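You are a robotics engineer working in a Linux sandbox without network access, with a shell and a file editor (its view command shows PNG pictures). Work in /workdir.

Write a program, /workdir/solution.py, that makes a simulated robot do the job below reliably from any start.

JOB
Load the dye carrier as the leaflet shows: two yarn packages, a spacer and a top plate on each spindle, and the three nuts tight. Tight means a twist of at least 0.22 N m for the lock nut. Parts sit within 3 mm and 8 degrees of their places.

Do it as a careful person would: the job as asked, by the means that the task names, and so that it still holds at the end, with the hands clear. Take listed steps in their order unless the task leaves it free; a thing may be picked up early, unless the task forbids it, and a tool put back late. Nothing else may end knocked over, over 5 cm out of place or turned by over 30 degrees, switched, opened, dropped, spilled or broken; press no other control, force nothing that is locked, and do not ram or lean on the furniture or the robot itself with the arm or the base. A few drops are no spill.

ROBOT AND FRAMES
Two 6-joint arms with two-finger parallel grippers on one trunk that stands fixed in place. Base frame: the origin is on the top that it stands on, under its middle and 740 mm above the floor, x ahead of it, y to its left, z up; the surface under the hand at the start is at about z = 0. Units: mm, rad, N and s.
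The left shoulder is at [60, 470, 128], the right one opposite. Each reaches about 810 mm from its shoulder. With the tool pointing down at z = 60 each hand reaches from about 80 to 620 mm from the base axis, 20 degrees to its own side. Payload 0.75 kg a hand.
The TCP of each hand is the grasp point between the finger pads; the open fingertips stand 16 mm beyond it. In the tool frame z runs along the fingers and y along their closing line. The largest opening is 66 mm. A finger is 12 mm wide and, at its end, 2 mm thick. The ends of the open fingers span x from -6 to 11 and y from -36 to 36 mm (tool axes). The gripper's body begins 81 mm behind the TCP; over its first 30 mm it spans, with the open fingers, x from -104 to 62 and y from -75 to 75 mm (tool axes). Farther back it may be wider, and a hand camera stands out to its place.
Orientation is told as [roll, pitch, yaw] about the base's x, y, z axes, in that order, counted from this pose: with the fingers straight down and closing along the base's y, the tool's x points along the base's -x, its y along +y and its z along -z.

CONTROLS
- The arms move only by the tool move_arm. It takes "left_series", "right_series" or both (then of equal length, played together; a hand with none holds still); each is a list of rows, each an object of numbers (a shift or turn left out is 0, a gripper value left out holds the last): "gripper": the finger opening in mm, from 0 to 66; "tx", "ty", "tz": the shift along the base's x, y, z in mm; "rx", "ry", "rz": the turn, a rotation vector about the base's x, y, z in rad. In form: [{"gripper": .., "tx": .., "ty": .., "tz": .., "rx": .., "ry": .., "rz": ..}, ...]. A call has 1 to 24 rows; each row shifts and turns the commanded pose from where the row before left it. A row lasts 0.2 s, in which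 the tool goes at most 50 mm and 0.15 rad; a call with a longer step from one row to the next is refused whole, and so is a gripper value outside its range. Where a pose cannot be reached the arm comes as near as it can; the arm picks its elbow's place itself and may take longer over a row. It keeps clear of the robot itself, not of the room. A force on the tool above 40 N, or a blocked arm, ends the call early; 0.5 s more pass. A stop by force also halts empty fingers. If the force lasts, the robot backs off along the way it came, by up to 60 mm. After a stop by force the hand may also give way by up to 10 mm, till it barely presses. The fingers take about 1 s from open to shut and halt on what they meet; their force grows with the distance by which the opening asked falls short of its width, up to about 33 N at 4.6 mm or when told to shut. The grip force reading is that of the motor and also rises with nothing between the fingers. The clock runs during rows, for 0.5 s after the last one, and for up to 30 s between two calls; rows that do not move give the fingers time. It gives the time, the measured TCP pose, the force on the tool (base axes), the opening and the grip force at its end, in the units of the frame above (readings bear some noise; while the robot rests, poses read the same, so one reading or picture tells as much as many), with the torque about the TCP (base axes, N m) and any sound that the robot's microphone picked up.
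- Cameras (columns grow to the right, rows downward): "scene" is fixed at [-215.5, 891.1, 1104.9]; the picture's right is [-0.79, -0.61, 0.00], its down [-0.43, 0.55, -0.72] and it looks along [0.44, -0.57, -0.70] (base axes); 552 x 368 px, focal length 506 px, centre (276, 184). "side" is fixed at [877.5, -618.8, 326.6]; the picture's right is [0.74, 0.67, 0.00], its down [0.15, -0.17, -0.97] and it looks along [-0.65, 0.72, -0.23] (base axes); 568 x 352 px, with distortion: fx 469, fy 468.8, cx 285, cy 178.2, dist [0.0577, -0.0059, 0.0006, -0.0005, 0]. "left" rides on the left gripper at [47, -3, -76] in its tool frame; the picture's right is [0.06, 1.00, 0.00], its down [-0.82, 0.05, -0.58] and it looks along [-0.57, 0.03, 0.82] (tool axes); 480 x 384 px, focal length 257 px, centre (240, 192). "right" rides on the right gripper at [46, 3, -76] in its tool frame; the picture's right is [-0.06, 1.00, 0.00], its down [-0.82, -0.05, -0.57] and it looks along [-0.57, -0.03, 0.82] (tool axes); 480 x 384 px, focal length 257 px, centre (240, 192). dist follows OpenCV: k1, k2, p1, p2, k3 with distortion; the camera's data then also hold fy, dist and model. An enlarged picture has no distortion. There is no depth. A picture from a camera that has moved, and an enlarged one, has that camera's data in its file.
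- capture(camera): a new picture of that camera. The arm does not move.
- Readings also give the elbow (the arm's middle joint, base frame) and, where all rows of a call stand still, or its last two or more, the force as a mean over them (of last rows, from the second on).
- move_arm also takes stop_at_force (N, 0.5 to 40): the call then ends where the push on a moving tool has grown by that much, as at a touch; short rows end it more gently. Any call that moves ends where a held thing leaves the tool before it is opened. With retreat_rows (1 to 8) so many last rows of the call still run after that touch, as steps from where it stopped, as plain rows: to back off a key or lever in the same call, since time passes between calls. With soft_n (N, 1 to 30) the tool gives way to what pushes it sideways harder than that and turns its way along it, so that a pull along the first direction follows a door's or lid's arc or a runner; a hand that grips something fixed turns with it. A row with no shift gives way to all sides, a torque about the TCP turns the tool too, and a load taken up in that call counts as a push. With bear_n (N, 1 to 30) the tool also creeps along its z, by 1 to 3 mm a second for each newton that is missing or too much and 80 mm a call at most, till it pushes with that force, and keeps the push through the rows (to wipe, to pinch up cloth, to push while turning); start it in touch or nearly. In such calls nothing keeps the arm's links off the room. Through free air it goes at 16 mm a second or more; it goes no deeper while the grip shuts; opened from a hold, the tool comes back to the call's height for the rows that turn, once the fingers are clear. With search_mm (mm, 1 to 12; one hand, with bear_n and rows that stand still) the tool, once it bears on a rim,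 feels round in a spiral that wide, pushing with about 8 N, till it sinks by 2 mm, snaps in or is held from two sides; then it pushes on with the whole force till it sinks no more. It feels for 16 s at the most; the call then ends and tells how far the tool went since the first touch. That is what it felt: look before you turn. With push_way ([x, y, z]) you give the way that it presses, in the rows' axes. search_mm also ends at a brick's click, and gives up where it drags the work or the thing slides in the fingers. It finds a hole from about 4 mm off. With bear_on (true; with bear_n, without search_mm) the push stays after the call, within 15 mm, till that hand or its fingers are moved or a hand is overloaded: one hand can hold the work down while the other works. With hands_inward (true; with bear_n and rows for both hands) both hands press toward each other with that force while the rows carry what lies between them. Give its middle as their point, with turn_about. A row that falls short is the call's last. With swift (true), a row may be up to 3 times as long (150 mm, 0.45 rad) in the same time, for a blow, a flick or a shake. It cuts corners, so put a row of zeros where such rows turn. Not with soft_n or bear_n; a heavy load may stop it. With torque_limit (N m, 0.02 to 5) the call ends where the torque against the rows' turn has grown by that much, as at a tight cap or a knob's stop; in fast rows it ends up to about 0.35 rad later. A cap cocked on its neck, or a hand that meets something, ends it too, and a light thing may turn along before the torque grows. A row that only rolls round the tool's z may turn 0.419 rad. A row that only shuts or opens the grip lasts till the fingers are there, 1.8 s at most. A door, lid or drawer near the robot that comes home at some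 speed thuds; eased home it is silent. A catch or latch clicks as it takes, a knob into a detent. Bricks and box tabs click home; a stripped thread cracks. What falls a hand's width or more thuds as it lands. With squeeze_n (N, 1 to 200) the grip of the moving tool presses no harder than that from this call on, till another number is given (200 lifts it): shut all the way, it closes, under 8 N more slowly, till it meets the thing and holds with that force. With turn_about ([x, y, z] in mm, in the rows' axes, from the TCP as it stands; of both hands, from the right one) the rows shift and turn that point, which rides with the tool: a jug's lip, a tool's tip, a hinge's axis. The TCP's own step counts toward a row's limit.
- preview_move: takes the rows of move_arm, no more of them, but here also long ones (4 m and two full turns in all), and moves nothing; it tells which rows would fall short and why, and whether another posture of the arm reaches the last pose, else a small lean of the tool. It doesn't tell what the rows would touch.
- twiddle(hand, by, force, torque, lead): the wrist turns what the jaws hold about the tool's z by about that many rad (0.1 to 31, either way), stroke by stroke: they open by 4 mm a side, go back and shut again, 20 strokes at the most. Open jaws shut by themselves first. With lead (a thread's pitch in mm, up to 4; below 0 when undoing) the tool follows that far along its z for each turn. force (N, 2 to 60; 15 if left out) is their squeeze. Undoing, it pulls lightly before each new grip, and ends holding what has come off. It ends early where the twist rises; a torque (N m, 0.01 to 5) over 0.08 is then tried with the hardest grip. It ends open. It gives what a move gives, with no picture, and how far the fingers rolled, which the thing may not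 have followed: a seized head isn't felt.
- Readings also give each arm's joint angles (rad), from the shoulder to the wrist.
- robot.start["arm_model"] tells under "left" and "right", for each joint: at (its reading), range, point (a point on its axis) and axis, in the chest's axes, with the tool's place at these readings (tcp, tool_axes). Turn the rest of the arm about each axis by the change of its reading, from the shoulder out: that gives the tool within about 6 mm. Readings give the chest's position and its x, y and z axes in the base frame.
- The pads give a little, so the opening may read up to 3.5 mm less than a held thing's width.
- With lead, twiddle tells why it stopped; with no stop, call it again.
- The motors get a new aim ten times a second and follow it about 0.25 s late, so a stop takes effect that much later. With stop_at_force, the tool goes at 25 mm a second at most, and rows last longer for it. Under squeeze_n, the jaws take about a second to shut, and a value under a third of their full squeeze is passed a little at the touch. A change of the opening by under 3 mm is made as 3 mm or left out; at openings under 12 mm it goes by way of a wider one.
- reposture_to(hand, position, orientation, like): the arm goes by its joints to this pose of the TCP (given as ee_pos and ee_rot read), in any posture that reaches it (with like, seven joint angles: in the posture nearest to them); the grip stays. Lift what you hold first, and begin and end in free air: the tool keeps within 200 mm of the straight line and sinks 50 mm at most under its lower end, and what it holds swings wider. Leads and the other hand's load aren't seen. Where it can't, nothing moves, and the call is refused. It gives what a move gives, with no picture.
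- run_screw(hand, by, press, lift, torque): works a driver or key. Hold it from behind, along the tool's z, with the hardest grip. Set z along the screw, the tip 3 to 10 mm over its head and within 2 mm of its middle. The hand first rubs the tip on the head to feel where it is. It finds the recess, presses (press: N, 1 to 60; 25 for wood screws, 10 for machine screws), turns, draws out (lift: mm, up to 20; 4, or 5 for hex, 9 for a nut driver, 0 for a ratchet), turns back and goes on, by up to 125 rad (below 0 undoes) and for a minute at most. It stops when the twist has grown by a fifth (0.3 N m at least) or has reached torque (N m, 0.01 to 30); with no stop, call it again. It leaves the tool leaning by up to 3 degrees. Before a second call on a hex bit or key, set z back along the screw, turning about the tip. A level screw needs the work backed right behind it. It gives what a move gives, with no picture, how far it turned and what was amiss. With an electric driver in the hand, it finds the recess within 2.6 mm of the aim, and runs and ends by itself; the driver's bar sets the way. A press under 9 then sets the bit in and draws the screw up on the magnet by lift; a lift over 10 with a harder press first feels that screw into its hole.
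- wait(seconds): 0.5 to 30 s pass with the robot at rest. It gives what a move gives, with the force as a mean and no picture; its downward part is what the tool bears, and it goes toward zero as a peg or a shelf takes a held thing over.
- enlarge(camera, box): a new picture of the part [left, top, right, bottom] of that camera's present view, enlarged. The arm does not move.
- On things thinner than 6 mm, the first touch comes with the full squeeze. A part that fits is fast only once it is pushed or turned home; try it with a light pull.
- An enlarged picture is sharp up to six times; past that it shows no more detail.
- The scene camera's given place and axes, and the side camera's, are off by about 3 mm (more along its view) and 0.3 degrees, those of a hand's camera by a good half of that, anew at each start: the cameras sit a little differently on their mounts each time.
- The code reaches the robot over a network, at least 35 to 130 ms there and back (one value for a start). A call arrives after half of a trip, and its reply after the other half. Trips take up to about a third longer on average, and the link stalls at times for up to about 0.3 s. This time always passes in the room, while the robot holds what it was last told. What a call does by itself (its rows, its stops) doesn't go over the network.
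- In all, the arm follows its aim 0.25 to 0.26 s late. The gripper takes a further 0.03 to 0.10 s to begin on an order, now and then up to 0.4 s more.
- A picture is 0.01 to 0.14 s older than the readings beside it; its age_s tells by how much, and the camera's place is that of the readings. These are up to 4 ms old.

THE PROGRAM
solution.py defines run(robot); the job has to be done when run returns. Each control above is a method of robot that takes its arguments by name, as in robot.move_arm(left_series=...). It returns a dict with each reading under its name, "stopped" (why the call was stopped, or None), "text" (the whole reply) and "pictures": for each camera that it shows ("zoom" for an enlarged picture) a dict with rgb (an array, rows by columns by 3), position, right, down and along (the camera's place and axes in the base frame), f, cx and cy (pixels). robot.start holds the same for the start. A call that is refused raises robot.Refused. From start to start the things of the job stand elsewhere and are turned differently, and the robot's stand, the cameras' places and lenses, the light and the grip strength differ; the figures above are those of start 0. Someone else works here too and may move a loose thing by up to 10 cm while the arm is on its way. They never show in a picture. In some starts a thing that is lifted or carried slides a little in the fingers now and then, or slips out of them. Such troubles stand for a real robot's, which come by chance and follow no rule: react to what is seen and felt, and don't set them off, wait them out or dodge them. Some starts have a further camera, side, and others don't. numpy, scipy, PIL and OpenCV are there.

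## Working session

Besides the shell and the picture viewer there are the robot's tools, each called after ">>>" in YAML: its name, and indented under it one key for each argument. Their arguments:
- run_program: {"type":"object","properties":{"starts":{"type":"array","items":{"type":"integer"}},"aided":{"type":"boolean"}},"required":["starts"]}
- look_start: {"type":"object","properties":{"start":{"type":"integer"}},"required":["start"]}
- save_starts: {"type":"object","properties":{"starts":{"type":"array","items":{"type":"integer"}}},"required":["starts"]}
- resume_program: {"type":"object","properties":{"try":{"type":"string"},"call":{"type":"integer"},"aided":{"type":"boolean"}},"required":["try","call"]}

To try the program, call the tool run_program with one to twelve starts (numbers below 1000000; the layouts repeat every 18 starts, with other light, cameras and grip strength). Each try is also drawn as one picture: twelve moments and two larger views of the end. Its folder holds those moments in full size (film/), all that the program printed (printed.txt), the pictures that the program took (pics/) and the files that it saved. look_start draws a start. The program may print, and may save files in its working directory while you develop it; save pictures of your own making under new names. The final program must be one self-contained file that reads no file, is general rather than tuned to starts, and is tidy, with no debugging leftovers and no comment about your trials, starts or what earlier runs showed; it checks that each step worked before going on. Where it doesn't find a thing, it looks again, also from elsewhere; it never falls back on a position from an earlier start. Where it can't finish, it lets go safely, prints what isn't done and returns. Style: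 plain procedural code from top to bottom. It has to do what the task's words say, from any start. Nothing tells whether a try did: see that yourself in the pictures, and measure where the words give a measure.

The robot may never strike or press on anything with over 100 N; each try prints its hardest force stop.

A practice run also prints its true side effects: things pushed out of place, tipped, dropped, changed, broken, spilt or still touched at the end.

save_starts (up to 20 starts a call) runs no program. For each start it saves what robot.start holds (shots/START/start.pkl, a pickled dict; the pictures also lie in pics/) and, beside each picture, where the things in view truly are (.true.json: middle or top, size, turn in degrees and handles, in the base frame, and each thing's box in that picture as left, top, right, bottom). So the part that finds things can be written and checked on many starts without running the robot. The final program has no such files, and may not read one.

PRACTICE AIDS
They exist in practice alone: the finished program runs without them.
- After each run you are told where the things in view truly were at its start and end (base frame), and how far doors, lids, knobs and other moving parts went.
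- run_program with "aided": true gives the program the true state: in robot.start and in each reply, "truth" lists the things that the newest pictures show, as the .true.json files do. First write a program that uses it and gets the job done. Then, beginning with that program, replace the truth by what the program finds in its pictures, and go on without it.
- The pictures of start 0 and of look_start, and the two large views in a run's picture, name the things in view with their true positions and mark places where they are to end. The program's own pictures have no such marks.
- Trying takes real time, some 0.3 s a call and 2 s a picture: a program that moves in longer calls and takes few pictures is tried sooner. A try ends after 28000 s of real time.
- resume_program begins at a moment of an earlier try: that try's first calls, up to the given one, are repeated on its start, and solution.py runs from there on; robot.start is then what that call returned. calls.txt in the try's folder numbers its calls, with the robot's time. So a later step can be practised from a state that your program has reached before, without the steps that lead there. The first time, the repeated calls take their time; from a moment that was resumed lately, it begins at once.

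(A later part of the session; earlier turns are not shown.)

```bash
cd /workdir; cat src/p4_measure.py src/p5_job.py
```

```text
# ---------------------------------------------------------------- keeping track of things

def look(robot, hand, box=None):
    if box is None:
        return make_view(hand, robot.capture(camera=hand)['pictures'][hand])
    return make_view(hand, robot.enlarge(camera=hand, box=box)['pictures']['zoom'])


def settle(robot):
    take_readings(robot.wait(seconds=0.5))


def shows(view, point):
    return sample(view['free'], project(view, point[None])).min() == 1


def set_carrier(middle, yaw):
    WORLD['carrier'] = (middle, yaw)
    WORLD['spindles'] = (middle + spindle_offsets(yaw))[:, :2]


def fit_near(views, part, shifts):
    return max((fit_part(views, part['kind'], part['top'], part['axis'], shift, shift, 0.03 + 0.025 * shift)
                for shift in shifts), key=lambda fit: fit['quality'])


def fit_loose_part(views, part, shifts):
    """A part is taken to stand flat unless a lean fits the pictures clearly better."""
    leaning = fit_near(views, part, shifts)
    flat = fit_part(views, part['kind'], leaning['top'], UP, 1.5, 2, 0.003)
    note('   flat', flat['quality'], leaning['quality'], leaning['axis'])
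    return leaning if leaning['quality'] > flat['quality'] + (0.06 if part['kind'] == 'nut' else 0.02) else flat


def map_loose_parts(views, seen):
    """Keep the best attested parts of each kind, as many as the carrier still lacks."""
    found = []
    for group in clusters(sum(seen, [])):
        top = np.median([sighted_place(sighting) for sighting in group], axis=0)
        if norm((top - WORLD['carrier'][0])[:2]) > CARRIER_RADIUS:
            showing = [view for view in views if shows(view, top)] or [group[0][0]]
            part = fit_loose_part(showing, {'kind': group[0][1], 'top': top, 'axis': UP}, (3,))
            found.append((part['quality'] * min(len(group), 3), part))
            note('  seen', part['kind'], len(group), part['top'], part['axis'], part['quality'])
    ranked = [part for _, part in sorted(found, key=lambda entry: -entry[0]) if part['quality'] > 0.3]
    WORLD['loose'] = [part for kind in ORDER
                      for part in [part for part in ranked if part['kind'] == kind][:missing(kind)]]


def map_table(views):
    """Note where the cloth lies, where the trays' rims run and which spots of the table are bare."""
    cell, corner = 4, np.array([40, -660])
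    grid = np.stack(np.broadcast_arrays(np.arange(corner[0], 620.0, cell)[:, None],
                                        np.arange(corner[1], 660, cell), 8), axis=-1)
    looks = cloth = tray = 0
    for view in views:
        red, green, blue = view['rgb'].transpose(2, 0, 1)
        pixels = project(view, grid)
        looks += sample(view['free'], pixels)
        cloth += sample(view['free'] * ((green > 1.4 * red + 5) & (green > 0.85 * blue)), pixels)
        tray += sample(view['free'] * (blue > 1.3 * np.maximum(red, green)), pixels)
    cloth, tray = cloth > 0.6 * looks + 0.1, np.uint8(tray > 0.4 * looks + 0.1)
    rims = []
    for contour in cv2.findContours(tray, cv2.RETR_EXTERNAL, cv2.CHAIN_APPROX_SIMPLE)[0]:
        if cv2.contourArea(contour) * cell ** 2 > 150 ** 2:
            box = corner + cell * cv2.boxPoints(cv2.minAreaRect(contour))[:, ::-1]
            rims += [(x, y, 3, 12) for a, b in zip(box, np.roll(box, 1, axis=0)) for x, y in np.linspace(a, b, 60)]
    bare = cv2.erode(np.uint8((looks > 0.9) & ~cloth & (tray == 0)), np.ones((25, 25))) > 0
    WORLD['rims'] = np.reshape(rims, (-1, 4))
    WORLD['clutter'] = [(x, y, 15, 60) for x, y, _ in grid[::4, ::4][cloth[::4, ::4]]]
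    WORLD['bare'] = grid[::4, ::4][bare[::4, ::4]][:, :2]


def confirmed(view, part, least_quality):
    """Do the edges and the colour of the part's top agree with the picture?"""
    image, _, outer = colour_rings(view, part['kind'])[0]
    pixels = project(view, circle(part['top'], part['axis'], min(outer - 1, 17), 36))
    free = sample(view['free'], pixels)
    note('  fit', part['kind'], part['top'], part['axis'], part['quality'], (sample(image, pixels) * free).sum() / max(free.sum(), 8))
    return part['quality'] > least_quality and (sample(image, pixels) * free).sum() > 0.5 * max(free.sum(), 8)


def held_part(hand):
    """The part in the hand, placed in the base frame."""
    tcp, axes = tool_pose(hand)
    held = ARM[hand]['held']
    return {'kind': held['kind'], 'top': tcp + axes @ held['top'], 'axis': axes @ held['axis']}


def held_bottom(hand):
    part = held_part(hand)
    return part['top'] - HEIGHT[part['kind']] * part['axis']


def measure_held(view, shifts=(1.5, 5)):
    """Find how the part sits in the fingers now. False if it isn't seen there."""
    hand, (tcp, axes) = view['hand'], view['tool']
    fit = fit_near([view], held_part(hand), shifts)
    if not confirmed(view, fit, 0.28):
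        return False
    ARM[hand]['held'].update(top=axes.T @ (fit['top'] - tcp), axis=axes.T @ fit['axis'])
    return True


def only(view, free):
    return dict(view, free=free, edges=edge_fields(view['rgb'], free))


def past_held_part(view):
    """The view with the held part blanked out."""
    part = held_part(view['hand'])
    rims = np.vstack([circle(part['top'] - depth * part['axis'], part['axis'], radius + 1, 24)
                      for radius, *depths in PROFILE[part['kind']] for depth in depths])
    hull = cv2.convexHull(project(view, rims).astype(np.int32))
    return only(view, cv2.fillConvexPoly(view['free'].copy(), hull, 0))


def track_carrier(view):
    """Correct the carrier's place from a picture. False if it isn't seen near where it was."""
    middle, yaw, quality = fit_carrier([view], *WORLD['carrier'], shift=3)
    note('  carrier', middle - WORLD['carrier'][0], np.degrees(yaw - WORLD['carrier'][1]), quality)
    if quality > 0.28:
        set_carrier(middle, yaw)
    return quality > 0.28


def tip_through_bore(view, index):
    """Where the spindle's tip is seen through the bore of the held part, or None."""
    part = held_part(view['hand'])
    window = view['free'].copy()
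    for depth in (1, HEIGHT[part['kind']] - 1):
        rim = circle(part['top'] - depth * part['axis'], part['axis'], BORE[part['kind']] - 0.3, 40)
        window *= cv2.fillConvexPoly(np.zeros_like(window), np.round(project(view, rim)).astype(np.int32), 1)
    through = [only(view, window)]
    below = [part_shape(kind, z=SEATED_TOP[kind] - SPINDLE_TIP) for kind in WORLD['stacks'][index][-1:]]
    expected = np.r_[WORLD['spindles'][index], SPINDLE_TIP]
    tip = fit_shape(through, joined([TIP] + below), expected, np.eye(3), [2, 2, 2, 0.005, 0.005, 0], 400)[0]
    rings = ([], [(0, 0, 0, 4), (0, 0, -1, 5)])
    _, _, quality, share = fit_shape(through, rings, tip, np.eye(3), [0.2, 0.2, 1, 0, 0, 0], 80)
    note('  tip', tip - expected, quality, share)
    return tip if quality > 0.3 and share > 0.25 else None


# ---------------------------------------------------------------- looking round
# Poses for either hand: x, distance to its own side, z, heading toward the middle and tilt in degrees.

SURVEY = [(210, 320, 260, 0, -15), (290, 270, 290, -60, -35), (360, 390, 290, -60, -35),
          (310, 90, 320, -75, -25), (160, 150, 320, -90, -35), (310, 290, 260, -135, -35)]
PARKED = (250, 470, 260, 0, 0)


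def posture(hand, pose, shift=(0, 0)):
    x, y, z, heading, tilt = pose
    side = np.sign(ARM[hand]['shoulder'][1])
    axes = about_z(-side * np.radians(heading)) @ about_y(np.pi - np.radians(tilt))
    return inverse(hand, np.array([x + shift[0], side * (y + shift[1]), z], float), axes)


def park(robot, hand):
    goal = posture(hand, PARKED)
    return np.abs(true_joints(hand) - goal).max() < 0.15 or travel(robot, hand, goal)


def survey(robot):
    """Pictures of the table from each empty hand; every new survey is taken from other places."""
    shift = [(0, 0), (35, 25), (25, -30), (-10, 45)][WORLD['surveys'] % 4]
    WORLD['surveys'] += 1
    views = []
    for hand, other in (HANDS[::-1], HANDS):
        if not ARM[hand]['held'] and park(robot, other):
            if ARM[hand]['opening'] < 62:
                set_fingers(robot, hand, 66)
            for pose in SURVEY:
                if travel(robot, hand, posture(hand, pose, shift)):
                    settle(robot)
                    views.append(look(robot, hand))
    return views


def first_survey(robot):
    views = [make_view(hand, robot.start['pictures'][hand]) for hand in HANDS]
    seen = [sight_parts(view) for view in views]
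    for _ in range(3):
        more = survey(robot)
        views, seen = views + more, seen + [sight_parts(view) for view in more]
        carrier = calibrate(views, seen)
        if carrier:
            set_carrier(*carrier)
            map_loose_parts(views, seen)
            map_table(views)
            note('cal', *[(np.degrees(arm['offsets']), arm['mount'][:3], arm['backlash']) for arm in ARM.values()])
            note('carrier', carrier, len(WORLD['clutter']), len(WORLD['bare']))
            return True
    return False


def survey_again(robot):
    """Find the carrier anew, and the loose parts too if both hands are free to look."""
    views = survey(robot)
    if views:
        middle, yaw, quality = find_carrier(views, WORLD['carrier'][1] + np.radians(np.arange(-58, 60, 2)))
        note('again', middle, yaw, quality)
        if quality > 0.2:
            set_carrier(middle, yaw)
        if len({view['hand'] for view in views}) == 2:
            map_loose_parts(views, [sight_parts(view) for view in views])


# ---------------------------------------------------------------- moving a part

def holds(hand):
    held = ARM[hand]['held']
    return bool(held) and abs(ARM[hand]['opening'] - GRIP_WIDTH[held['kind']]) < 3


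def let_go(robot, hand, kind, height):
    """Open the fingers and take the hand straight up to that height."""
    set_fingers(robot, hand, max(OPENING[kind], min(ARM[hand]['opening'] + 10, 66)))
    ARM[hand]['held'] = None
    tcp = tool_pose(hand)[0]
    glide(robot, hand, np.r_[tcp[:2], max(height, tcp[2] + 15)])


def pick_up(robot, hand, part, grip, heading):
    """Take a loose part. Gives 'done', 'again' to try from another side, or 'gone' if it isn't there."""
    kind = part['kind']
    part.setdefault('shunned', []).append(heading)
    if not travel(robot, hand, inverse(hand, *pose_over_part(grip, part, heading, *BESIDE_PART))):
        return 'again'
    if ARM[hand]['opening'] < 62:
        set_fingers(robot, hand, 66)
    views = []
    for shifts, height, opening in (((2, 5), 27, None), ((1.5,), 0, OPENING[kind])):
        views.append(look(robot, hand))
        fit = fit_loose_part(views, part, shifts)
        if not confirmed(views[-1], fit, 0.3):
            glide(robot, hand, *pose_over_part(grip, part, heading, LIFT))
            return 'gone'
        part.update(fit)
        tcp, axes = pose_over_part(grip, part, heading, height)
        if posture_cost(hand, inverse(hand, tcp, axes)) == np.inf:
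            return 'again'
        glide(robot, hand, tcp, axes, step=30 if height else 9, opening=opening)
    note('  at', tool_pose(hand)[0] - tcp)
    if 2.6 < norm(tool_pose(hand)[0] - tcp) < 6:
        glide(robot, hand, tcp, axes, free=False)
        note('  at', tool_pose(hand)[0] - tcp)
    if norm(tool_pose(hand)[0] - tcp) < 3.5:
        set_fingers(robot, hand, 0)
        ARM[hand]['held'] = dict(grip)
        note('  width', ARM[hand]['opening'])
    if not holds(hand):
        let_go(robot, hand, kind, tcp[2] + LIFT)
        return 'again'
    WORLD['loose'] = [other for other in WORLD['loose'] if other is not part]
    glide(robot, hand, tcp + LIFT * UP, axes, step=20)
    if holds(hand) and measure_held(look(robot, hand)):
        return 'done'
    if holds(hand):
        glide(robot, hand, tcp, axes, step=12, free=False)
    let_go(robot, hand, kind, tcp[2] + LIFT)
    return 'gone'


def put_down(robot, hand):
    """Stand the held part on a bare spot of the table and let go."""
    grip, shoulder, cylinders = ARM[hand]['held'], ARM[hand]['shoulder'][:2], obstacles()
    kind, fingers = grip['kind'], finger_points(66)
    spots = sorted(WORLD['bare'], key=lambda spot: norm(spot - (250, 0.5 * shoulder[1])))
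    for spot in [spot for spot in spots if gap(np.r_[spot, 0][None], cylinders) > 55]:
        for swerve in (0.3, -0.3, 0.8, -0.8):
            heading = np.arctan2(*(spot - shoulder)[::-1]) + swerve
            tcp, axes = pose_holding(grip, np.r_[spot, HEIGHT[kind] + 1], heading)
            way = [inverse(hand, tcp + height * UP, axes) for height in (0, LIFT)]
            if all(posture_cost(hand, q) < 10 and clearance(hand, q, cylinders, fingers) > 3 for q in way):
                if travel(robot, hand, way[1]):
                    glide(robot, hand, tcp, axes, step=12, free=False)
                    let_go(robot, hand, kind, tcp[2] + LIFT)
                    WORLD['loose'].append({'kind': kind, 'top': np.r_[spot, HEIGHT[kind]], 'axis': UP})
                    return True
    return False


def line_up(robot, hand, index, heading):
    """From beside the spindle, bring the held part's bore over its tip. False if either isn't seen."""
    view, sides = look(robot, hand), None
    if not (holds(hand) and measure_held(view) and track_carrier(past_held_part(view))):
        return False
    u, v = np.clip(project(view, held_part(hand)['top']), (90, 72), (390, 312)).astype(int).tolist()
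    for attempt in range(6):
        sides = creep(robot, hand, *pose_over_spindle(ARM[hand]['held'], index, heading, HOVER), sides)
        view = look(robot, hand, [u - 90, v - 72, u + 90, v + 72])
        if not (holds(hand) and (measure_held(view, (1,)) or measure_held(view))):
            return False
        tip = tip_through_bore(view, index)
        if tip is not None:
            middle, yaw = WORLD['carrier']
            set_carrier(middle + np.r_[tip[:2] - WORLD['spindles'][index], 0], yaw)
        part = held_part(hand)
        miss = norm(held_bottom(hand)[:2] - WORLD['spindles'][index])
        skew = norm(part['axis'][:2]) * HEIGHT[part['kind']]
        note('  miss', held_bottom(hand) - np.r_[WORLD['spindles'][index], SPINDLE_TIP], np.degrees(norm(part['axis'][:2])))
        if miss < 0.8 + 0.15 * attempt and skew < 1 + 0.2 * attempt:
            break
    return True


def thread_on(robot, hand, index):
    """Lower the held part over the spindle's tip, and draw back if it lands on the tip instead."""
    (tcp, axes), bottom = tool_pose(hand), held_bottom(hand)
    aim = np.r_[WORLD['spindles'][index], SPINDLE_TIP - (10 if ARM[hand]['held']['kind'] == 'nut' else 12)]
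    glide(robot, hand, np.r_[tcp[:2], tcp[2] + aim[2] - bottom[2]], axes, step=5, free=False)
    note('  entry', held_bottom(hand) - aim, ARM[hand]['force'])
    if holds(hand) and measure_held(look(robot, hand)) and held_bottom(hand)[2] < SPINDLE_TIP - 5:
        note('  entry', held_bottom(hand) - aim)
        return True
    glide(robot, hand, tcp + 5 * UP, axes)
    return False


def lower_and_release(robot, hand, height):
    part = held_part(hand)
    tcp, axes = tool_pose(hand)
    way_down = part['top'][2] - height - 1
    if way_down > 2:
        glide(robot, hand, tcp - way_down * UP, axes, step=9, free=False)
        note('  low', tool_pose(hand)[0] - tcp + way_down * UP, ARM[hand]['force'], ARM[hand]['opening'])
    let_go(robot, hand, part['kind'], SPINDLE_TIP + 35)


def check_seated(robot, hand, kind, index):
    """Look down the spindle: is the part in its place? This also keeps track of the carrier."""
    view = look(robot, hand)
    WORLD['stacks'][index].append(kind)
    track_carrier(view)
    seat = np.r_[WORLD['spindles'][index], SEATED_TOP[kind]]
    fit = fit_near([view], {'kind': kind, 'top': seat, 'axis': UP}, (1.5, 4))
    if confirmed(view, fit, 0.25) and abs(fit['top'][2] - seat[2]) < 6:
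        return True
    WORLD['stacks'][index].pop()
    return False


def place(robot, hand, index):
    """Put the held part on a spindle. False if it is lost, has to be gripped anew or isn't seated."""
    kind, shunned = ARM[hand]['held']['kind'], []
    for _ in range(5):
        cost, heading, height = plan_release(hand, ARM[hand]['held'], index, shunned)
        note(' release', cost, heading, height)
        if cost == np.inf or not holds(hand):
            break
        beside = pose_over_spindle(ARM[hand]['held'], index, heading, *BESIDE_SPINDLE)
        if not travel(robot, hand, inverse(hand, *beside)):
            shunned.append(heading)
        elif line_up(robot, hand, index, heading):
            if thread_on(robot, hand, index):
                lower_and_release(robot, hand, height)
                return check_seated(robot, hand, kind, index)
        elif holds(hand):
            survey_again(robot)
            park(robot, HANDS[hand == 'left'])
    if not (holds(hand) and put_down(robot, hand)):
        set_fingers(robot, hand, 66)
        ARM[hand]['held'] = None
    return False


def load_part(robot, kind, index):
    for _ in range(7):
        cost, hand, part, grip, heading = plan_transfer(kind, index)
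        note('LOAD', kind, index, cost, hand, part and part['top'], grip and np.degrees(np.arcsin(grip['axis'][0])), heading)
        outcome = 'gone'
        if hand and park(robot, HANDS[hand == 'left']):
            outcome = pick_up(robot, hand, part, grip, heading)
        note(' pick', outcome)
        if outcome == 'done' and place(robot, hand, index):
            return True
        if outcome != 'again':
            survey_again(robot)
    return False
```

```bash
cd /workdir; cat src/p6_nuts.py src/p7_run.py src/x_one.py src/x_log.py dv.py rd.py
```

```text
# ---------------------------------------------------------------- tightening the nuts

NUT_TRAVEL = 10
THREAD_PITCH = 1.5
ROLL_RANGE = 2.9
LIGHT_GRIP = 28.2


def turning_pose(hand, index, tilt, heading, nut_top, roll=0.0):
    """The joint vector that has the nut's knurl between the pads, or None. Spindles far out need a tilt."""
    axes = about_z(heading) @ about_y(np.pi - tilt)
    q = inverse(hand, np.r_[WORLD['spindles'][index], nut_top - 5] - 6 * axes[:, 2], axes)
    return None if q is None else np.r_[q[:5], roll]


def plan_turning(index):
    """The most upright way to hold a nut while the wrist rolls right round: (cost, hand, tilt, heading)."""
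    cylinders, fingers = obstacles(), finger_points(OPENING['nut'])
    cylinders = cylinders[np.hypot(*(cylinders[:, :2] - WORLD['spindles'][index]).T) > 1]
    best = (np.inf, None, None, None)
    for tilt in np.radians(np.arange(0, 33, 2)):
        for hand in HANDS:
            for heading in np.radians(np.arange(0, 360 if tilt else 1, 10)):
                q = turning_pose(hand, index, tilt, heading, SEATED_TOP['nut'])
                cost = 100 * tilt + 0.5 * posture_cost(hand, q)
                if cost < best[0] and all(clearance(hand, np.r_[q[:5], roll], cylinders, fingers) > 10
                                          for roll in np.linspace(-3, 3, 13)):
                    best = (cost, hand, tilt, heading)
    return best


def roll_wrist(robot, hand, to, step, opening, **options):
    """Set the fingers, then roll the tool about its own axis. Gives the reply."""
    arm = ARM[hand]
    angle = to - arm['command'][5]
    count = min(int(abs(angle) / step) + 1, 22)
    spin = forward(hand, arm['command'])[1][:, 2] * np.clip(angle / count, -step, step)
    rows = [{'gripper': opening}] + [dict(zip(('rx', 'ry', 'rz'), spin.tolist()))] * count
    reply = take_readings(robot.move_arm(**{hand + '_series': rows}, **options))
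    arm['command'] = np.r_[arm['command'][:5], arm['joints'][5] if reply['stopped'] else
                           arm['command'][5] + count * np.clip(angle / count, -step, step)]
    note('  roll', arm['joints'], tool_pose(hand)[0], arm['torque'] @ tool_pose(hand)[1][:, 2], arm['force'], arm['opening'], reply[hand + '_grip_force'], reply['stopped'])
    return reply


# ---------------------------------------------------------------- the job

def do_job(robot):
    """Gives what is left undone, or None."""
    if not first_survey(robot):
        return 'the carrier and its parts were not found'
    for kind in ORDER:
        for index in range(3):
            if not load_part(robot, kind, index):
                return f'{missing(kind)} {kind} and all that comes after it'
    return None


def run(robot):
    WORLD.update(stacks=[[], [], []], loose=[], clutter=[], spindles=None, surveys=0)
    for hand in HANDS:
        set_up_arm(robot.start, hand)
    undone = do_job(robot)
    for hand in HANDS:
        park(robot, hand)
    print('Not done: ' + undone if undone else 'The carrier is loaded and the three nuts are tight.')

def truth(robot):
    for n,k,r in robot.log[::-1]:
        if 'truth' in r: return [(t['name'][:4],t['centre'],t['yaw']) for t in r['truth'] if 'carrier' in t['name'] or ('nut' in t['name'] and t['centre'][2]>100)]
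def do_job(robot):
    first_survey(robot)
    plans=[plan_turning(i) for i in range(3)];note(plans)
    index=int(np.argmax([p[0] for p in plans]))
    for kind in ORDER:
        if not load_part(robot,kind,index): return 'x'
    cost,hand,tilt,heading=plan_turning(index);top=184;arm=ARM[hand]
    park(robot,HANDS[hand=='left'])
    q=turning_pose(hand,index,tilt,heading,top,-ROLL_RANGE)
    travel(robot,hand,raised(hand,q,245))
    set_fingers(robot,hand,66)
    track_carrier(look(robot,hand))
    q=turning_pose(hand,index,tilt,heading,top,-ROLL_RANGE);tcp,axes=forward(hand,q)[:2]
    glide(robot,hand,tcp-24*axes[:,2],axes)
    track_carrier(look(robot,hand))
    q=turning_pose(hand,index,tilt,heading,top,-ROLL_RANGE);tcp,axes=forward(hand,q)[:2]
    sides=creep(robot,hand,tcp,axes)
    note(truth(robot))
    for stroke in range(10):
        r=roll_wrist(robot,hand,ROLL_RANGE,.41,LIGHT_GRIP,torque_limit=.15)
        if r['stopped']: print(r['text'][-600:])
        look(robot,hand);note(truth(robot))
        top=max(top-(arm['joints'][5]+ROLL_RANGE)*1.5/2/np.pi,174)
        if r['stopped'] and top<178: break
        roll_wrist(robot,hand,-ROLL_RANGE,.41,40)
        q=turning_pose(hand,index,tilt,heading,top,-ROLL_RANGE);tcp,axes=forward(hand,q)[:2]
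        note('  off',tool_pose(hand)[0]-tcp)
        if norm(tool_pose(hand)[0]-tcp)>2.5: creep(robot,hand,tcp,axes,sides)
    roll_wrist(robot,hand,-.3,.41,40)
    set_fingers(robot,hand,0)
    for i in range(25):
        r=roll_wrist(robot,hand,arm['command'][5]+.03,.41,0)
        note(truth(robot),[l for l in r['text'].split('\n') if 'sound' in l or 'hear' in l])
        if abs(arm['torque']@tool_pose(hand)[1][:,2])>.6: break
    look(robot,hand)
    set_fingers(robot,hand,66)
    glide(robot,hand,tool_pose(hand)[0]-40*tool_pose(hand)[1][:,2])
    look(robot,hand);note(truth(robot))


import time, pickle, copy, traceback
np.set_printoptions(suppress=True,linewidth=250,precision=2)
class Log:
    def __init__(s,robot):
        s.r=robot; s.log=[('start',{},robot.start)]; s.start=robot.start; s.Refused=robot.Refused; s.t=0; s.states={}
    def __getattr__(s,n):
        def f(**k):
            r=getattr(s.r,n)(**k); s.log.append((n,k,r)); s.t=r.get('t') or s.t
            if n=='capture': s.states[len(s.log)-1]=copy.deepcopy((ARM,WORLD))
            return r
        return f
    def save(s):
        pickle.dump(s.log,open('log.pkl','wb'));pickle.dump(s.states,open('states.pkl','wb'))
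LOG=[]
def note(*a):
    print('%3d %3.0f'%(len(LOG[0].log)-1,LOG[0].t) if LOG else '',*['%.2f'%x if isinstance(x,(float,np.floating)) else x for x in a],flush=True)
real_run=run
def run(robot):
    robot=Log(robot);LOG[:]=[robot]
    try: real_run(robot)
    except Exception: traceback.print_exc(file=__import__('sys').stdout)
    finally: robot.save();print('cpu',time.process_time())
import pickle,time,sys,glob
import numpy as np
from rd import load,sheet
src=''.join(open(f'/workdir/src/{f}').read() for f in sorted(__import__('os').listdir('/workdir/src')) if f.startswith('p'))
note=lambda *a:print(*a) if VERB else None
VERB=0
exec(compile(src,'all','exec'),globals())
np.set_printoptions(suppress=True,linewidth=200,precision=2)
NAMES={'cotton':'cotton','spacer':'spacer','polyester':'polyester','plate':'top plate','nut':'nut'}
SURV=['011_start18']+[f'012_start{s}' for s in (19,20,21,22,23,25,26,28)]
SURV2=[f'013_start{s}' for s in (20,21,22,28)]
def replay(run,cal=None,only=None):
    L=load(run);st=L[0][2];views=[]
    for h in HANDS:
        set_up_arm(st,h)
        if cal: ARM[h].update(cal[h])
    WORLD.update(stacks=[[],[],[]],loose=[],spindles=None,clutter=[],bare=[],rims=np.zeros((0,4)),surveys=0)
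    truth=st.get('truth')
    for i,(n,k,r) in enumerate(L):
        if 'left_joint angles' in r: take_readings(r)
        truth=r.get('truth',truth)
        if only is not None and i not in only: continue
        for c,p in r.get('pictures',{}).items():
            h=k.get('camera',c)
            if h in HANDS:
                v=make_view(h,p);v['call']=i;v['truth']=truth;v['opening']=ARM[h]['opening'];views.append(v)
    return views
def alltruth(views):
    d={}
    for v in views:
        for t in v['truth'] or []: d[(t['name'],tuple(t['centre']))]=t
    return list(d.values())
def tops(T,kind): return np.array([np.array(t['centre'])+[0,0,HEIGHT[kind]/2] for t in T if NAMES[kind] in t['name']])
def overlay(v,shape,place,frame,im=None,s=1,col=(0,255,0)):
    if im is None: im=cv2.resize(v['rgb'],None,fx=s,fy=s,interpolation=cv2.INTER_CUBIC).clip(0,255).astype(np.uint8)
    P,_=outline(shape,(v['eye']-place)@frame)
    for u in (project(v,P@frame.T+place)+.5)*s-.5:
        if abs(u).max()<5000: cv2.circle(im,tuple(int(x) for x in np.round(u*16)),12,col,-1,cv2.LINE_AA,4)
    return im
def crop(im,u,h):
    return cv2.getRectSubPix(im,(2*h,2*h),(float(u[0]),float(u[1])))
import copy
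def at(run,i,cache={}):
    """restore ARM/WORLD at capture i (or enlarge following) and give the view"""
    if run not in cache: cache[run]=(load(run),pickle.load(open(f'runs/{run}/states.pkl','rb')))
    L,S=cache[run];j=max(k for k in S if k<=i);a,w=copy.deepcopy(S[j])
    ARM.clear();ARM.update(a);WORLD.clear();WORLD.update(w)
    n,k,r=L[i];v=make_view(k['camera'],list(r['pictures'].values())[0]);v['call']=i
    v['truth']=r.get('truth');return v
def raw(run,i,cache={}):
    if run not in cache: cache[run]=load(run)
    return list(cache[run][i][2]['pictures'].values())[0]['rgb']
import pickle,sys
import numpy as np
from PIL import Image
def load(run): return pickle.load(open(f'runs/{run}/log.pkl','rb'))
def sheet(ims,name,cols=4,scale=1.0):
    ims=[Image.fromarray(np.asarray(i).astype('uint8')) if not isinstance(i,Image.Image) else i for i in ims]
    if scale!=1: ims=[i.resize((int(i.width*scale),int(i.height*scale)),Image.LANCZOS) for i in ims]
    w=max(i.width for i in ims);h=max(i.height for i in ims)
    W=Image.new('RGB',(w*cols,h*((len(ims)+cols-1)//cols)))
    for k,i in enumerate(ims): W.paste(i,((k%cols)*w,(k//cols)*h))
    W.save(f'v/{name}.png')
```

```bash
cd /workdir; for s in 23 30; do echo == $s; grep -n -A400 'nut' runs/016_start$s/printed.txt | grep -E 'roll|off|carrier|dye|STOP' | tail -90 | cut -c1-230; done
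```

```text
== 23
122-182 278   carrier [-2.06  1.88  0.  ] -0.50 0.13
162-251 389   carrier [-0.45 -0.5   0.  ] 0.25 0.35
175-261 404   carrier [0.39 0.07 0.  ] -0.15 0.52
188-272 421   carrier [17.46  5.54  0.  ] -6.39 0.32
209-286 439   carrier [-0.37 -0.12  0.  ] 0.19 0.48
222-299 457   carrier [-2.39 -6.22  0.  ] 6.76 0.49
243-312 474   carrier [ 0.85 -1.67  0.  ] -0.13 0.51
256-322 486   carrier [ 0.39 -0.6   0.  ] 0.33 0.52
258-326 491   carrier [-0.34 -0.5   0.  ] 0.07 0.50
259-328 493   carrier [-0.03  0.16  0.  ] -0.05 0.50
261-329 495 [('dye ', [412.0, -5.0, 90.0], -100.0), ('lock', [469.0, -15.0, 176.0], 65.0)]
262-330 500   roll [0.82 0.76 0.57 0.05 1.48 2.88] [475.09 -23.14 186.09] -0.05 [3.4 4.1 1.5] 30.00 8.10 None
263-331 500 [('dye ', [412.0, -5.0, 90.0], -100.0), ('lock', [469.0, -15.0, 175.0], 104.0)]
264-332 504   roll [ 0.82  0.76  0.59  0.05  1.46 -2.9 ] [475.99 -22.21 183.38] 0.00 [ 4.8  5.6 -0.3] 39.60 0.20 None
265-332 504   off [-0.63  0.81  0.12]
266-333 509   roll [0.82 0.75 0.59 0.05 1.47 2.89] [474.79 -23.47 187.15] -0.02 [4.9 4.5 0.5] 29.40 5.30 None
267-334 509 [('dye ', [412.0, -5.0, 90.0], -100.0), ('lock', [469.0, -15.0, 174.0], 168.0)]
268-335 513   roll [ 0.82  0.75  0.58  0.05  1.48 -2.88] [475.2 -23.6 192.3] -0.02 [-5.  -4.9 -4.3] 40.30 0.10 None
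269-335 513   off [-1.41 -0.59 10.42]
271-337 520   roll [0.82 0.73 0.59 0.05 1.47 2.9 ] [474.98 -24.42 200.89] -0.02 [-3.1 -4.5 -2. ] 28.10 0.00 None
272-338 520 [('dye ', [412.0, -5.0, 90.0], -100.0), ('lock', [469.0, -15.0, 174.0], 130.0)]
273-339 524   roll [ 0.82  0.73  0.59  0.04  1.47 -2.89] [475.37 -24.59 200.3 ] 0.00 [3.3 2.7 1.4] 40.30 0.00 None
274-339 524   off [-1.24 -1.58 19.8 ]
276-341 531   roll [0.82 0.76 0.61 0.04 1.45 2.89] [477.25 -24.4  173.31] -0.03 [6.6 8.6 2.1] 28.70 6.80 None
277-342 531 [('dye ', [413.0, -5.0, 90.0], -100.0), ('lock', [470.0, -16.0, 173.0], -69.0)]
278-343 535   roll [ 0.81  0.76  0.62  0.04  1.45 -2.89] [478.34 -25.31 173.64] -0.02 [ 0.5  1.5 -1.3] 40.30 0.10 None
279-343 535   off [ 1.72 -2.3  -5.47]
281-345 539   roll [ 0.81  0.76  0.61  0.04  1.43 -2.13] [481.57 -23.94 176.04] 0.05 [-1.8 -1.9 -5.4] 27.70 23.70 stopped in row 4 (right hand): the torque grew by the amount asked; the commanded pose is now the measured one
295-346 539 [('dye ', [412.0, -6.0, 91.0], -101.0), ('lock', [469.0, -17.0, 173.0], -122.0)]
296-347 541   roll [ 0.82  0.75  0.64  0.03  1.41 -2.89] [481.65 -24.16 168.73] -0.02 [ 0.8  0.6 -0.4] 39.60 0.10 None
297-347 541   off [  5.03  -1.15 -10.19]
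299-349 549   roll [0.83 0.71 0.69 0.02 1.38 2.89] [477.56 -24.25 178.97] 0.00 [ 0.2  1.2 -0.6] 29.70 6.80 None
300-350 549 [('dye ', [413.0, -5.0, 90.0], -101.0), ('lock', [470.0, -16.0, 172.0], 89.0)]
301-351 554   roll [ 0.82  0.74  0.64  0.03  1.42 -2.9 ] [478.85 -23.72 178.21] 0.00 [5.1 6.1 3.1] 39.60 0.00 None
302-351 554   off [ 2.24 -0.71  0.67]
303-352 557   roll [ 0.81  0.74  0.68  0.07  1.39 -0.14] [478.81 -22.88 166.7 ] 0.04 [-5.1 -5.2 -3.2] 29.40 0.00 stopped in row 9 (right hand): the held thing left the tool; the commanded pose is now the measured one
317-353 557 [('dye ', [413.0, -5.0, 90.0], -101.0), ('lock', [470.0, -16.0, 172.0], 2.0)]
318-354 558   roll [ 0.81  0.74  0.68  0.07  1.39 -0.3 ] [479.01 -22.68 167.44] -0.00 [-3.8 -2.3 -1.5] 40.30 0.10 None
319-356 561   roll [ 0.81  0.74  0.67  0.07  1.4  -0.29] [479.05 -23.45 168.78] -0.09 [-2.  -2.9  0.1] 26.10 26.40 None
320-356 561 [('dye ', [413.0, -5.0, 90.0], -101.0), ('lock', [470.0, -16.0, 172.0], 1.0)] []
321-357 562   roll [ 0.81  0.74  0.67  0.07  1.4  -0.25] [479.34 -23.72 168.76] -0.12 [-6.5 -7.9 -0.5] 26.10 26.40 None
322-357 562 [('dye ', [413.0, -5.0, 90.0], -101.0), ('lock', [470.0, -16.0, 172.0], -1.0)] []
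323-358 563   roll [ 0.81  0.74  0.67  0.07  1.4  -0.23] [479.34 -23.72 168.76] -0.10 [-8.  -8.4  0.9] 26.10 26.30 None
324-358 563 [('dye ', [413.0, -5.0, 90.0], -101.0), ('lock', [470.0, -16.0, 172.0], -2.0)] []
325-359 564   roll [ 0.81  0.74  0.67  0.07  1.4  -0.19] [479.23 -23.83 167.77] -0.10 [-8.5 -7.9  0.4] 26.10 25.80 None
326-359 564 [('dye ', [413.0, -5.0, 90.0], -101.0), ('lock', [470.0, -16.0, 172.0], -4.0)] []
327-360 565   roll [ 0.81  0.74  0.68  0.07  1.39 -0.16] [479.5  -23.02 166.81] -0.04 [0.7 1.6 0.2] 25.70 26.10 None
328-360 565 [('dye ', [413.0, -5.0, 90.0], -101.0), ('lock', [470.0, -16.0, 172.0], -5.0)] []
329-361 566   roll [ 0.81  0.74  0.68  0.07  1.39 -0.14] [479.63 -22.88 168.14] -0.15 [-4.4 -3.5 -0.2] 25.70 26.40 None
330-361 566 [('dye ', [413.0, -5.0, 90.0], -101.0), ('lock', [470.0, -16.0, 172.0], -5.0)] []
331-362 567   roll [ 0.81  0.74  0.68  0.07  1.39 -0.1 ] [479.68 -22.82 166.91] -0.09 [-3.4 -3.3  0.3] 25.70 26.20 None
332-362 567 [('dye ', [413.0, -5.0, 90.0], -101.0), ('lock', [470.0, -16.0, 172.0], -7.0)] []
333-363 568   roll [ 0.81  0.74  0.68  0.07  1.39 -0.08] [479.55 -22.96 166.84] -0.12 [-3.2 -2.7 -0.2] 25.70 26.10 None
334-363 568 [('dye ', [413.0, -5.0, 90.0], -101.0), ('lock', [470.0, -16.0, 172.0], -8.0)] []
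335-364 569   roll [ 0.81  0.74  0.68  0.07  1.39 -0.05] [479.2  -22.76 166.2 ] -0.10 [-4.1 -3.9  0.7] 25.40 26.00 None
336-364 569 [('dye ', [413.0, -5.0, 90.0], -101.0), ('lock', [470.0, -16.0, 172.0], -10.0)] []
337-365 570   roll [ 0.81  0.74  0.68  0.07  1.39 -0.02] [479.47 -22.49 166.34] -0.15 [-6.1 -5.9 -1.2] 25.40 26.10 None
338-365 570 [('dye ', [413.0, -5.0, 90.0], -101.0), ('lock', [470.0, -16.0, 172.0], -10.0)] []
339-366 571   roll [0.81 0.74 0.68 0.07 1.39 0.01] [479.47 -22.49 166.34] -0.13 [-5.7 -5.4 -1.1] 25.40 26.30 None
340-366 571 [('dye ', [413.0, -5.0, 90.0], -101.0), ('lock', [470.0, -16.0, 172.0], -12.0)] []
341-367 572   roll [0.81 0.74 0.68 0.07 1.38 0.05] [479.41 -22.29 166.71] -0.08 [3.5 2.9 7.2] 25.40 26.60 None
342-367 572 [('dye ', [413.0, -5.0, 90.0], -101.0), ('lock', [470.0, -16.0, 172.0], -14.0)] []
343-368 573   roll [0.81 0.74 0.69 0.07 1.38 0.07] [479.27 -22.43 165.38] -0.11 [1.3 2.3 0. ] 25.40 25.60 None
344-368 573 [('dye ', [413.0, -5.0, 90.0], -101.0), ('lock', [470.0, -16.0, 172.0], -15.0)] []
345-369 574   roll [0.81 0.73 0.69 0.07 1.37 0.1 ] [479.38 -22.34 165.12] -0.17 [ 0.   0.8 -0.1] 25.40 26.20 None
346-369 574 [('dye ', [413.0, -5.0, 90.0], -101.0), ('lock', [470.0, -16.0, 172.0], -16.0)] []
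347-370 575   roll [0.81 0.73 0.69 0.07 1.37 0.12] [479.38 -22.34 165.12] -0.24 [4.1 3.7 1. ] 25.40 25.80 None
348-370 575 [('dye ', [413.0, -5.0, 90.0], -101.0), ('lock', [470.0, -16.0, 172.0], -17.0)] []
349-371 576   roll [0.81 0.73 0.69 0.07 1.37 0.15] [479.32 -22.39 166.35] -0.28 [4.3 6.7 4.6] 25.40 26.00 None
350-371 576 [('dye ', [413.0, -5.0, 90.0], -101.0), ('lock', [470.0, -16.0, 172.0], -19.0)] []
351-372 577   roll [0.81 0.73 0.69 0.07 1.37 0.17] [479.59 -22.13 166.49] -0.34 [5.6 6.3 5.5] 25.40 26.00 None
352-372 577 [('dye ', [413.0, -5.0, 90.0], -101.0), ('lock', [470.0, -16.0, 172.0], -20.0)] []
353-373 578   roll [0.81 0.73 0.69 0.07 1.37 0.2 ] [479.53 -22.47 165.74] -0.36 [5.6 7.2 7.4] 25.70 26.50 None
354-373 578 [('dye ', [413.0, -5.0, 90.0], -101.0), ('lock', [470.0, -16.0, 172.0], -21.0)] []
355-374 579   roll [0.81 0.73 0.69 0.07 1.37 0.23] [480.35 -22.74 165.85] -0.41 [5.8 7.1 7.8] 25.70 26.20 None
356-374 579 [('dye ', [413.0, -5.0, 90.0], -101.0), ('lock', [470.0, -16.0, 172.0], -23.0)] []
357-375 580   roll [0.81 0.73 0.7  0.07 1.37 0.25] [480.39 -22.71 166.18] -0.44 [6.5 8.2 9.1] 25.70 26.10 None
358-375 580 [('dye ', [413.0, -5.0, 90.0], -101.0), ('lock', [470.0, -16.0, 172.0], -25.0)] []
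359-376 581   roll [0.81 0.73 0.7  0.07 1.36 0.29] [480.75 -22.36 165.75] -0.43 [6.5 7.8 9.1] 26.40 25.70 None
360-376 581 [('dye ', [413.0, -5.0, 90.0], -101.0), ('lock', [470.0, -16.0, 172.0], -27.0)] []
361-377 582   roll [0.81 0.73 0.7  0.07 1.36 0.31] [480.79 -22.33 166.09] -0.42 [6.3 7.3 8.4] 26.40 26.10 None
362-377 582 [('dye ', [413.0, -5.0, 90.0], -101.0), ('lock', [470.0, -16.0, 172.0], -29.0)] []
363-378 583   roll [0.81 0.73 0.71 0.07 1.35 0.34] [480.78 -22.35 165.46] -0.47 [4.  5.2 2.3] 26.70 26.50 None
364-378 583 [('dye ', [413.0, -5.0, 90.0], -101.0), ('lock', [470.0, -16.0, 172.0], -30.0)] []
365-379 584   roll [0.81 0.73 0.71 0.07 1.35 0.37] [481.26 -22.41 166.19] -0.49 [ 3.3  3.6 -0.8] 27.10 25.90 None
366-379 584 [('dye ', [413.0, -5.0, 90.0], -101.0), ('lock', [470.0, -16.0, 171.0], -32.0)] []
367-380 585   roll [0.81 0.72 0.71 0.07 1.35 0.4 ] [481.01 -22.67 166.67] -0.46 [1.5 2.3 0. ] 27.40 25.40 None
368-380 585 [('dye ', [413.0, -5.0, 90.0], -101.0), ('lock', [470.0, -16.0, 171.0], -34.0)] []
369-384 587 [('dye ', [413.0, -5.0, 90.0], -101.0), ('lock', [470.0, -16.0, 171.0], -34.0)]
370:The carrier is loaded and the three nuts are tight.
== 30
63-136 193   carrier [-0.6  -0.46  0.  ] 0.44 0.17
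107-209 307   carrier [ 0.45 -1.34  0.  ] -0.14 0.43
116-217 318   carrier [1.18 0.27 0.  ] 0.39 0.49
129-228 337   carrier [-1.38  1.75  0.  ] -0.14 0.50
150-242 356   carrier [ 0.13 -0.25  0.  ] -0.08 0.56
163-254 373   carrier [-0.38 -0.99  0.  ] -0.00 0.27
167-277 403   carrier [-0.49 -0.86  0.  ] -0.02 0.37
176-285 414   carrier [ 0.   -0.81  0.  ] -0.28 0.51
189-296 430   carrier [0.16 1.13 0.  ] 0.09 0.49
202-306 442   carrier [0.88 0.05 0.  ] 0.18 0.56
215-318 458   carrier [-0.82  0.25  0.  ] -0.15 0.50
231-329 470   carrier [ 1.26 -0.3   0.  ] 0.08 0.52
233-333 478   carrier [-0.71  0.01  0.  ] 0.13 0.52
234-335 480   carrier [ 0.67 -0.16  0.  ] 0.09 0.51
236-336 482 [('dye ', [198.0, -14.0, 90.0], 5.0), ('lock', [150.0, -47.0, 176.0], -69.0)]
237-337 486   roll [1.28 0.24 1.41 0.16 1.49 2.88] [159.39 -50.27 181.1 ] -0.01 [-1.2  1.6  0.5] 29.30 6.80 None
238-338 486 [('dye ', [198.0, -14.0, 90.0], 5.0), ('lock', [150.0, -47.0, 175.0], -24.0)]
239-339 490   roll [ 1.28  0.24  1.41  0.16  1.49 -2.89] [160.88 -51.05 181.07] 0.02 [-0.9 -1.4  1.5] 40.30 0.00 None
240-339 490   off [-0.04 -0.92 -2.49]
242-341 496   roll [1.28 0.24 1.41 0.16 1.48 2.88] [159.72 -50.35 181.28] -0.02 [-1.7 -0.1  1.6] 29.70 4.50 None
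243-342 496 [('dye ', [198.0, -14.0, 90.0], 5.0), ('lock', [150.0, -47.0, 174.0], 36.0)]
244-343 500   roll [ 1.28  0.24  1.41  0.16  1.48 -2.89] [160.98 -50.53 179.93] -0.01 [-0.8 -3.2 -1.1] 39.60 0.10 None
245-343 500   off [ 0.07 -0.39 -2.25]
246-344 504   roll [1.29 0.25 1.41 0.16 1.48 2.89] [158.86 -49.63 176.97] -0.07 [-1.5 -0.1 -0.4] 27.50 27.40 stopped in row 16 (right hand): the held thing left the tool; the commanded pose is now the measured one
260-345 504 [('dye ', [198.0, -14.0, 90.0], 5.0), ('lock', [150.0, -47.0, 173.0], 106.0)]
261-346 508   roll [ 1.29  0.25  1.41  0.16  1.48 -2.88] [158.65 -48.74 177.51] 0.00 [1.1 3.6 1.9] 40.50 0.10 None
262-346 508   off [-2.27  1.4  -3.29]
264-348 515   roll [1.29 0.25 1.42 0.16 1.48 2.88] [158.99 -49.34 175.56] -0.03 [0.1 1.4 0.7] 28.40 3.90 None
265-349 515 [('dye ', [197.0, -14.0, 90.0], 4.0), ('lock', [149.0, -47.0, 171.0], 174.0)]
266-350 519   roll [ 1.28  0.25  1.42  0.16  1.48 -2.88] [160.12 -49.15 174.61] 0.01 [0.6 3.1 1.8] 40.30 0.10 None
267-350 519   off [-0.8   0.98 -4.81]
269-352 525   roll [1.29 0.24 1.42 0.16 1.47 2.89] [158.31 -48.61 177.89] -0.04 [0.5 4.7 5.7] 29.50 7.20 None
270-353 525 [('dye ', [197.0, -14.0, 90.0], 4.0), ('lock', [149.0, -47.0, 170.0], -143.0)]
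271-354 529   roll [ 1.28  0.25  1.42  0.15  1.48 -2.88] [161.34 -51.18 175.32] -0.00 [ 0.5 -1.4  1.2] 40.30 0.10 None
272-354 529   off [ 0.42 -1.04 -2.71]
274-356 534   roll [ 1.29  0.25  1.43  0.15  1.47 -1.03] [159.37 -50.75 171.82] 0.02 [ 0.  -2.5 -2.9] 26.60 26.40 stopped in row 6 (right hand): the held thing left the tool; the commanded pose is now the measured one
289-357 534 [('dye ', [197.0, -14.0, 90.0], 4.0), ('lock', [149.0, -47.0, 170.0], 124.0)]
290-358 535   roll [ 1.29  0.25  1.43  0.15  1.47 -0.31] [159.68 -50.43 171.79] -0.00 [-0.1 -0.5  0.5] 39.60 0.10 None
291-360 537   roll [ 1.29  0.25  1.43  0.16  1.47 -0.28] [157.32 -50.24 171.87] -0.05 [-2.2 -1.4 -0.4] 26.40 31.50 None
292-360 537 [('dye ', [197.0, -14.0, 90.0], 4.0), ('lock', [149.0, -47.0, 170.0], 123.0)] []
293-361 538   roll [ 1.29  0.26  1.43  0.15  1.47 -0.25] [157.72 -50.27 170.96] -0.08 [-2.1 -0.7  0.3] 26.40 31.00 None
294-361 538 [('dye ', [197.0, -14.0, 90.0], 4.0), ('lock', [149.0, -47.0, 170.0], 121.0)] []
295-362 539   roll [ 1.29  0.26  1.42  0.15  1.47 -0.22] [157.85 -49.83 171.55] -0.09 [-2.  -0.8  0.3] 26.40 30.80 None
296-362 539 [('dye ', [197.0, -14.0, 90.0], 4.0), ('lock', [149.0, -47.0, 170.0], 119.0)] []
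297-363 540   roll [ 1.29  0.26  1.42  0.15  1.47 -0.19] [157.85 -49.83 171.55] -0.05 [-1.9 -1.4  0.8] 26.40 31.20 None
298-363 540 [('dye ', [197.0, -14.0, 90.0], 4.0), ('lock', [149.0, -47.0, 170.0], 117.0)] []
299-364 541   roll [ 1.29  0.26  1.42  0.15  1.47 -0.16] [157.85 -49.83 171.55] -0.04 [-1.6 -1.2  0.6] 26.40 30.30 None
300-364 541 [('dye ', [197.0, -14.0, 90.0], 4.0), ('lock', [149.0, -47.0, 170.0], 116.0)] []
301-365 542   roll [ 1.29  0.26  1.42  0.15  1.47 -0.13] [157.85 -49.83 171.55] -0.06 [-2.8 -3.5 -0.5] 26.40 30.90 None
302-365 542 [('dye ', [197.0, -14.0, 90.0], 4.0), ('lock', [149.0, -47.0, 170.0], 114.0)] []
303-366 543   roll [ 1.29  0.26  1.42  0.15  1.47 -0.1 ] [157.85 -49.83 171.55] -0.06 [-2.2 -3.   0.8] 26.40 31.10 None
304-366 543 [('dye ', [197.0, -14.0, 90.0], 4.0), ('lock', [149.0, -47.0, 170.0], 113.0)] []
305-367 544   roll [ 1.29  0.26  1.42  0.15  1.47 -0.07] [157.85 -49.83 171.55] -0.06 [-2.8 -3.2  0. ] 26.40 30.80 None
306-367 544 [('dye ', [197.0, -14.0, 90.0], 4.0), ('lock', [149.0, -47.0, 170.0], 111.0)] []
307-368 545   roll [ 1.29  0.26  1.42  0.15  1.47 -0.04] [157.85 -49.83 171.55] -0.07 [-1.6  0.3 -0.7] 26.40 31.00 None
308-368 545 [('dye ', [197.0, -14.0, 90.0], 4.0), ('lock', [149.0, -47.0, 170.0], 109.0)] []
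309-369 546   roll [ 1.29  0.26  1.42  0.15  1.47 -0.  ] [157.85 -49.83 171.55] -0.07 [-1.5 -2.  -1.3] 26.40 31.10 None
310-369 546 [('dye ', [197.0, -14.0, 90.0], 4.0), ('lock', [149.0, -47.0, 170.0], 107.0)] []
311-370 547   roll [1.29 0.26 1.42 0.15 1.47 0.02] [157.85 -49.83 171.55] -0.05 [-1.   2.5  2. ] 26.40 31.30 None
312-370 547 [('dye ', [197.0, -14.0, 90.0], 4.0), ('lock', [149.0, -47.0, 170.0], 106.0)] []
313-371 548   roll [1.29 0.26 1.42 0.15 1.47 0.05] [157.85 -49.83 171.55] -0.05 [-1.4 -0.6  0.2] 26.40 30.70 None
314-371 548 [('dye ', [197.0, -14.0, 90.0], 4.0), ('lock', [149.0, -47.0, 170.0], 104.0)] []
315-372 549   roll [1.29 0.26 1.42 0.15 1.47 0.08] [157.85 -49.83 171.55] -0.09 [-1.5 -0.6 -0.4] 26.40 31.00 None
316-372 549 [('dye ', [197.0, -14.0, 90.0], 4.0), ('lock', [149.0, -47.0, 170.0], 102.0)] []
317-373 550   roll [1.29 0.26 1.42 0.15 1.47 0.1 ] [157.85 -49.83 171.55] -0.07 [-1.9 -1.  -0.5] 26.40 30.80 None
318-373 550 [('dye ', [197.0, -14.0, 90.0], 4.0), ('lock', [149.0, -47.0, 170.0], 101.0)] []
319-374 551   roll [1.29 0.26 1.42 0.15 1.47 0.14] [157.85 -49.83 171.55] -0.08 [-2.5 -2.3 -0.8] 26.40 30.90 None
320-374 551 [('dye ', [197.0, -14.0, 90.0], 4.0), ('lock', [149.0, -47.0, 170.0], 99.0)] []
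321-375 552   roll [1.29 0.26 1.42 0.15 1.48 0.17] [156.92 -49.93 170.69] -0.13 [-0.6 -1.7  1.5] 26.40 30.80 None
322-375 552 [('dye ', [197.0, -14.0, 90.0], 4.0), ('lock', [149.0, -47.0, 170.0], 98.0)] []
323-376 553   roll [1.29 0.26 1.42 0.15 1.48 0.2 ] [156.92 -49.93 170.69] -0.07 [-1.8 -1.1  0.5] 26.40 30.60 None
324-376 553 [('dye ', [197.0, -14.0, 90.0], 4.0), ('lock', [149.0, -47.0, 170.0], 96.0)] []
325-377 554   roll [1.29 0.26 1.42 0.15 1.48 0.23] [156.92 -49.93 170.69] -0.08 [-3.1 -2.1 -0.7] 26.40 31.40 None
326-377 554 [('dye ', [197.0, -14.0, 90.0], 4.0), ('lock', [149.0, -47.0, 170.0], 94.0)] []
327-378 555   roll [1.29 0.26 1.42 0.15 1.48 0.26] [157.05 -49.49 171.29] -0.09 [-0.5  1.2  1.9] 26.40 31.40 None
328-378 555 [('dye ', [197.0, -14.0, 90.0], 4.0), ('lock', [149.0, -47.0, 170.0], 93.0)] []
329-379 556   roll [1.29 0.26 1.42 0.15 1.48 0.29] [156.92 -49.93 170.69] -0.08 [-2.  -1.2 -0.7] 26.40 31.30 None
330-379 556 [('dye ', [197.0, -14.0, 90.0], 4.0), ('lock', [149.0, -47.0, 170.0], 91.0)] []
331-380 557   roll [1.29 0.26 1.42 0.15 1.48 0.32] [157.05 -49.49 171.29] -0.04 [-2.7 -0.8  0.8] 26.40 31.60 None
332-380 557 [('dye ', [197.0, -14.0, 90.0], 4.0), ('lock', [149.0, -47.0, 170.0], 89.0)] []
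333-381 558   roll [1.29 0.26 1.42 0.15 1.48 0.35] [157.05 -49.49 171.29] -0.06 [-2.2 -0.7  0. ] 26.40 30.60 None
334-381 558 [('dye ', [197.0, -14.0, 90.0], 4.0), ('lock', [149.0, -47.0, 170.0], 87.0)] []
335-382 559   roll [1.29 0.26 1.42 0.15 1.48 0.38] [157.05 -49.49 171.29] -0.08 [-1.6  0.5 -0.4] 26.40 30.90 None
336-382 559 [('dye ', [197.0, -14.0, 90.0], 4.0), ('lock', [149.0, -47.0, 170.0], 86.0)] []
337-383 560   roll [1.29 0.26 1.42 0.15 1.48 0.41] [157.05 -49.49 171.29] -0.04 [-0.8  1.3  0.2] 26.40 30.70 None
338-383 560 [('dye ', [197.0, -14.0, 90.0], 4.0), ('lock', [149.0, -47.0, 170.0], 84.0)] []
339-384 561   roll [1.29 0.26 1.42 0.15 1.47 0.44] [157.04 -49.55 170.69] -0.05 [-0.8 -1.9 -0.1] 26.40 30.80 None
340-384 561 [('dye ', [197.0, -14.0, 90.0], 4.0), ('lock', [149.0, -47.0, 170.0], 82.0)] []
341-388 564 [('dye ', [197.0, -14.0, 90.0], 4.0), ('lock', [149.0, -47.0, 170.0], 82.0)]
342:The carrier is loaded and the three nuts are tight.
```

View /workdir/start0/pics/000_scene.png

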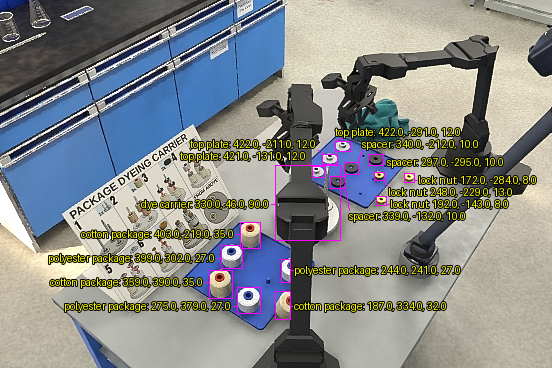

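```bash
cd /workdir; ls runs; grep -l twiddle runs/*/calls.txt; for f in $(grep -l twiddle runs/*/calls.txt); do echo == $f; grep -n twiddle $f | cut -c1-300; done; grep -n twiddle *.py | cut -c1-220
```

```text
002_start6
003_start6
004_start6
005_start5
005_start6
006_start6
007_start6
008_start6
009_start6
010_start18
010_start19
010_start20
010_start21
010_start22
010_start23
010_start25
010_start26
010_start28
010_start30
010_start32
010_start33
011_start18
012_start19
012_start20
012_start21
012_start22
012_start23
012_start25
012_start26
012_start28
013_start20
013_start21
013_start22
013_start28
014_start18
015_start18
016_start18
016_start23
016_start30
016_start33
runs/006_start6/calls.txt
== runs/006_start6/calls.txt
29:29 77.1 s twiddle
32:32 108.1 s twiddle
35:35 168.9 s twiddle
38:38 230.4 s twiddle
41:41 298.2 s twiddle
```

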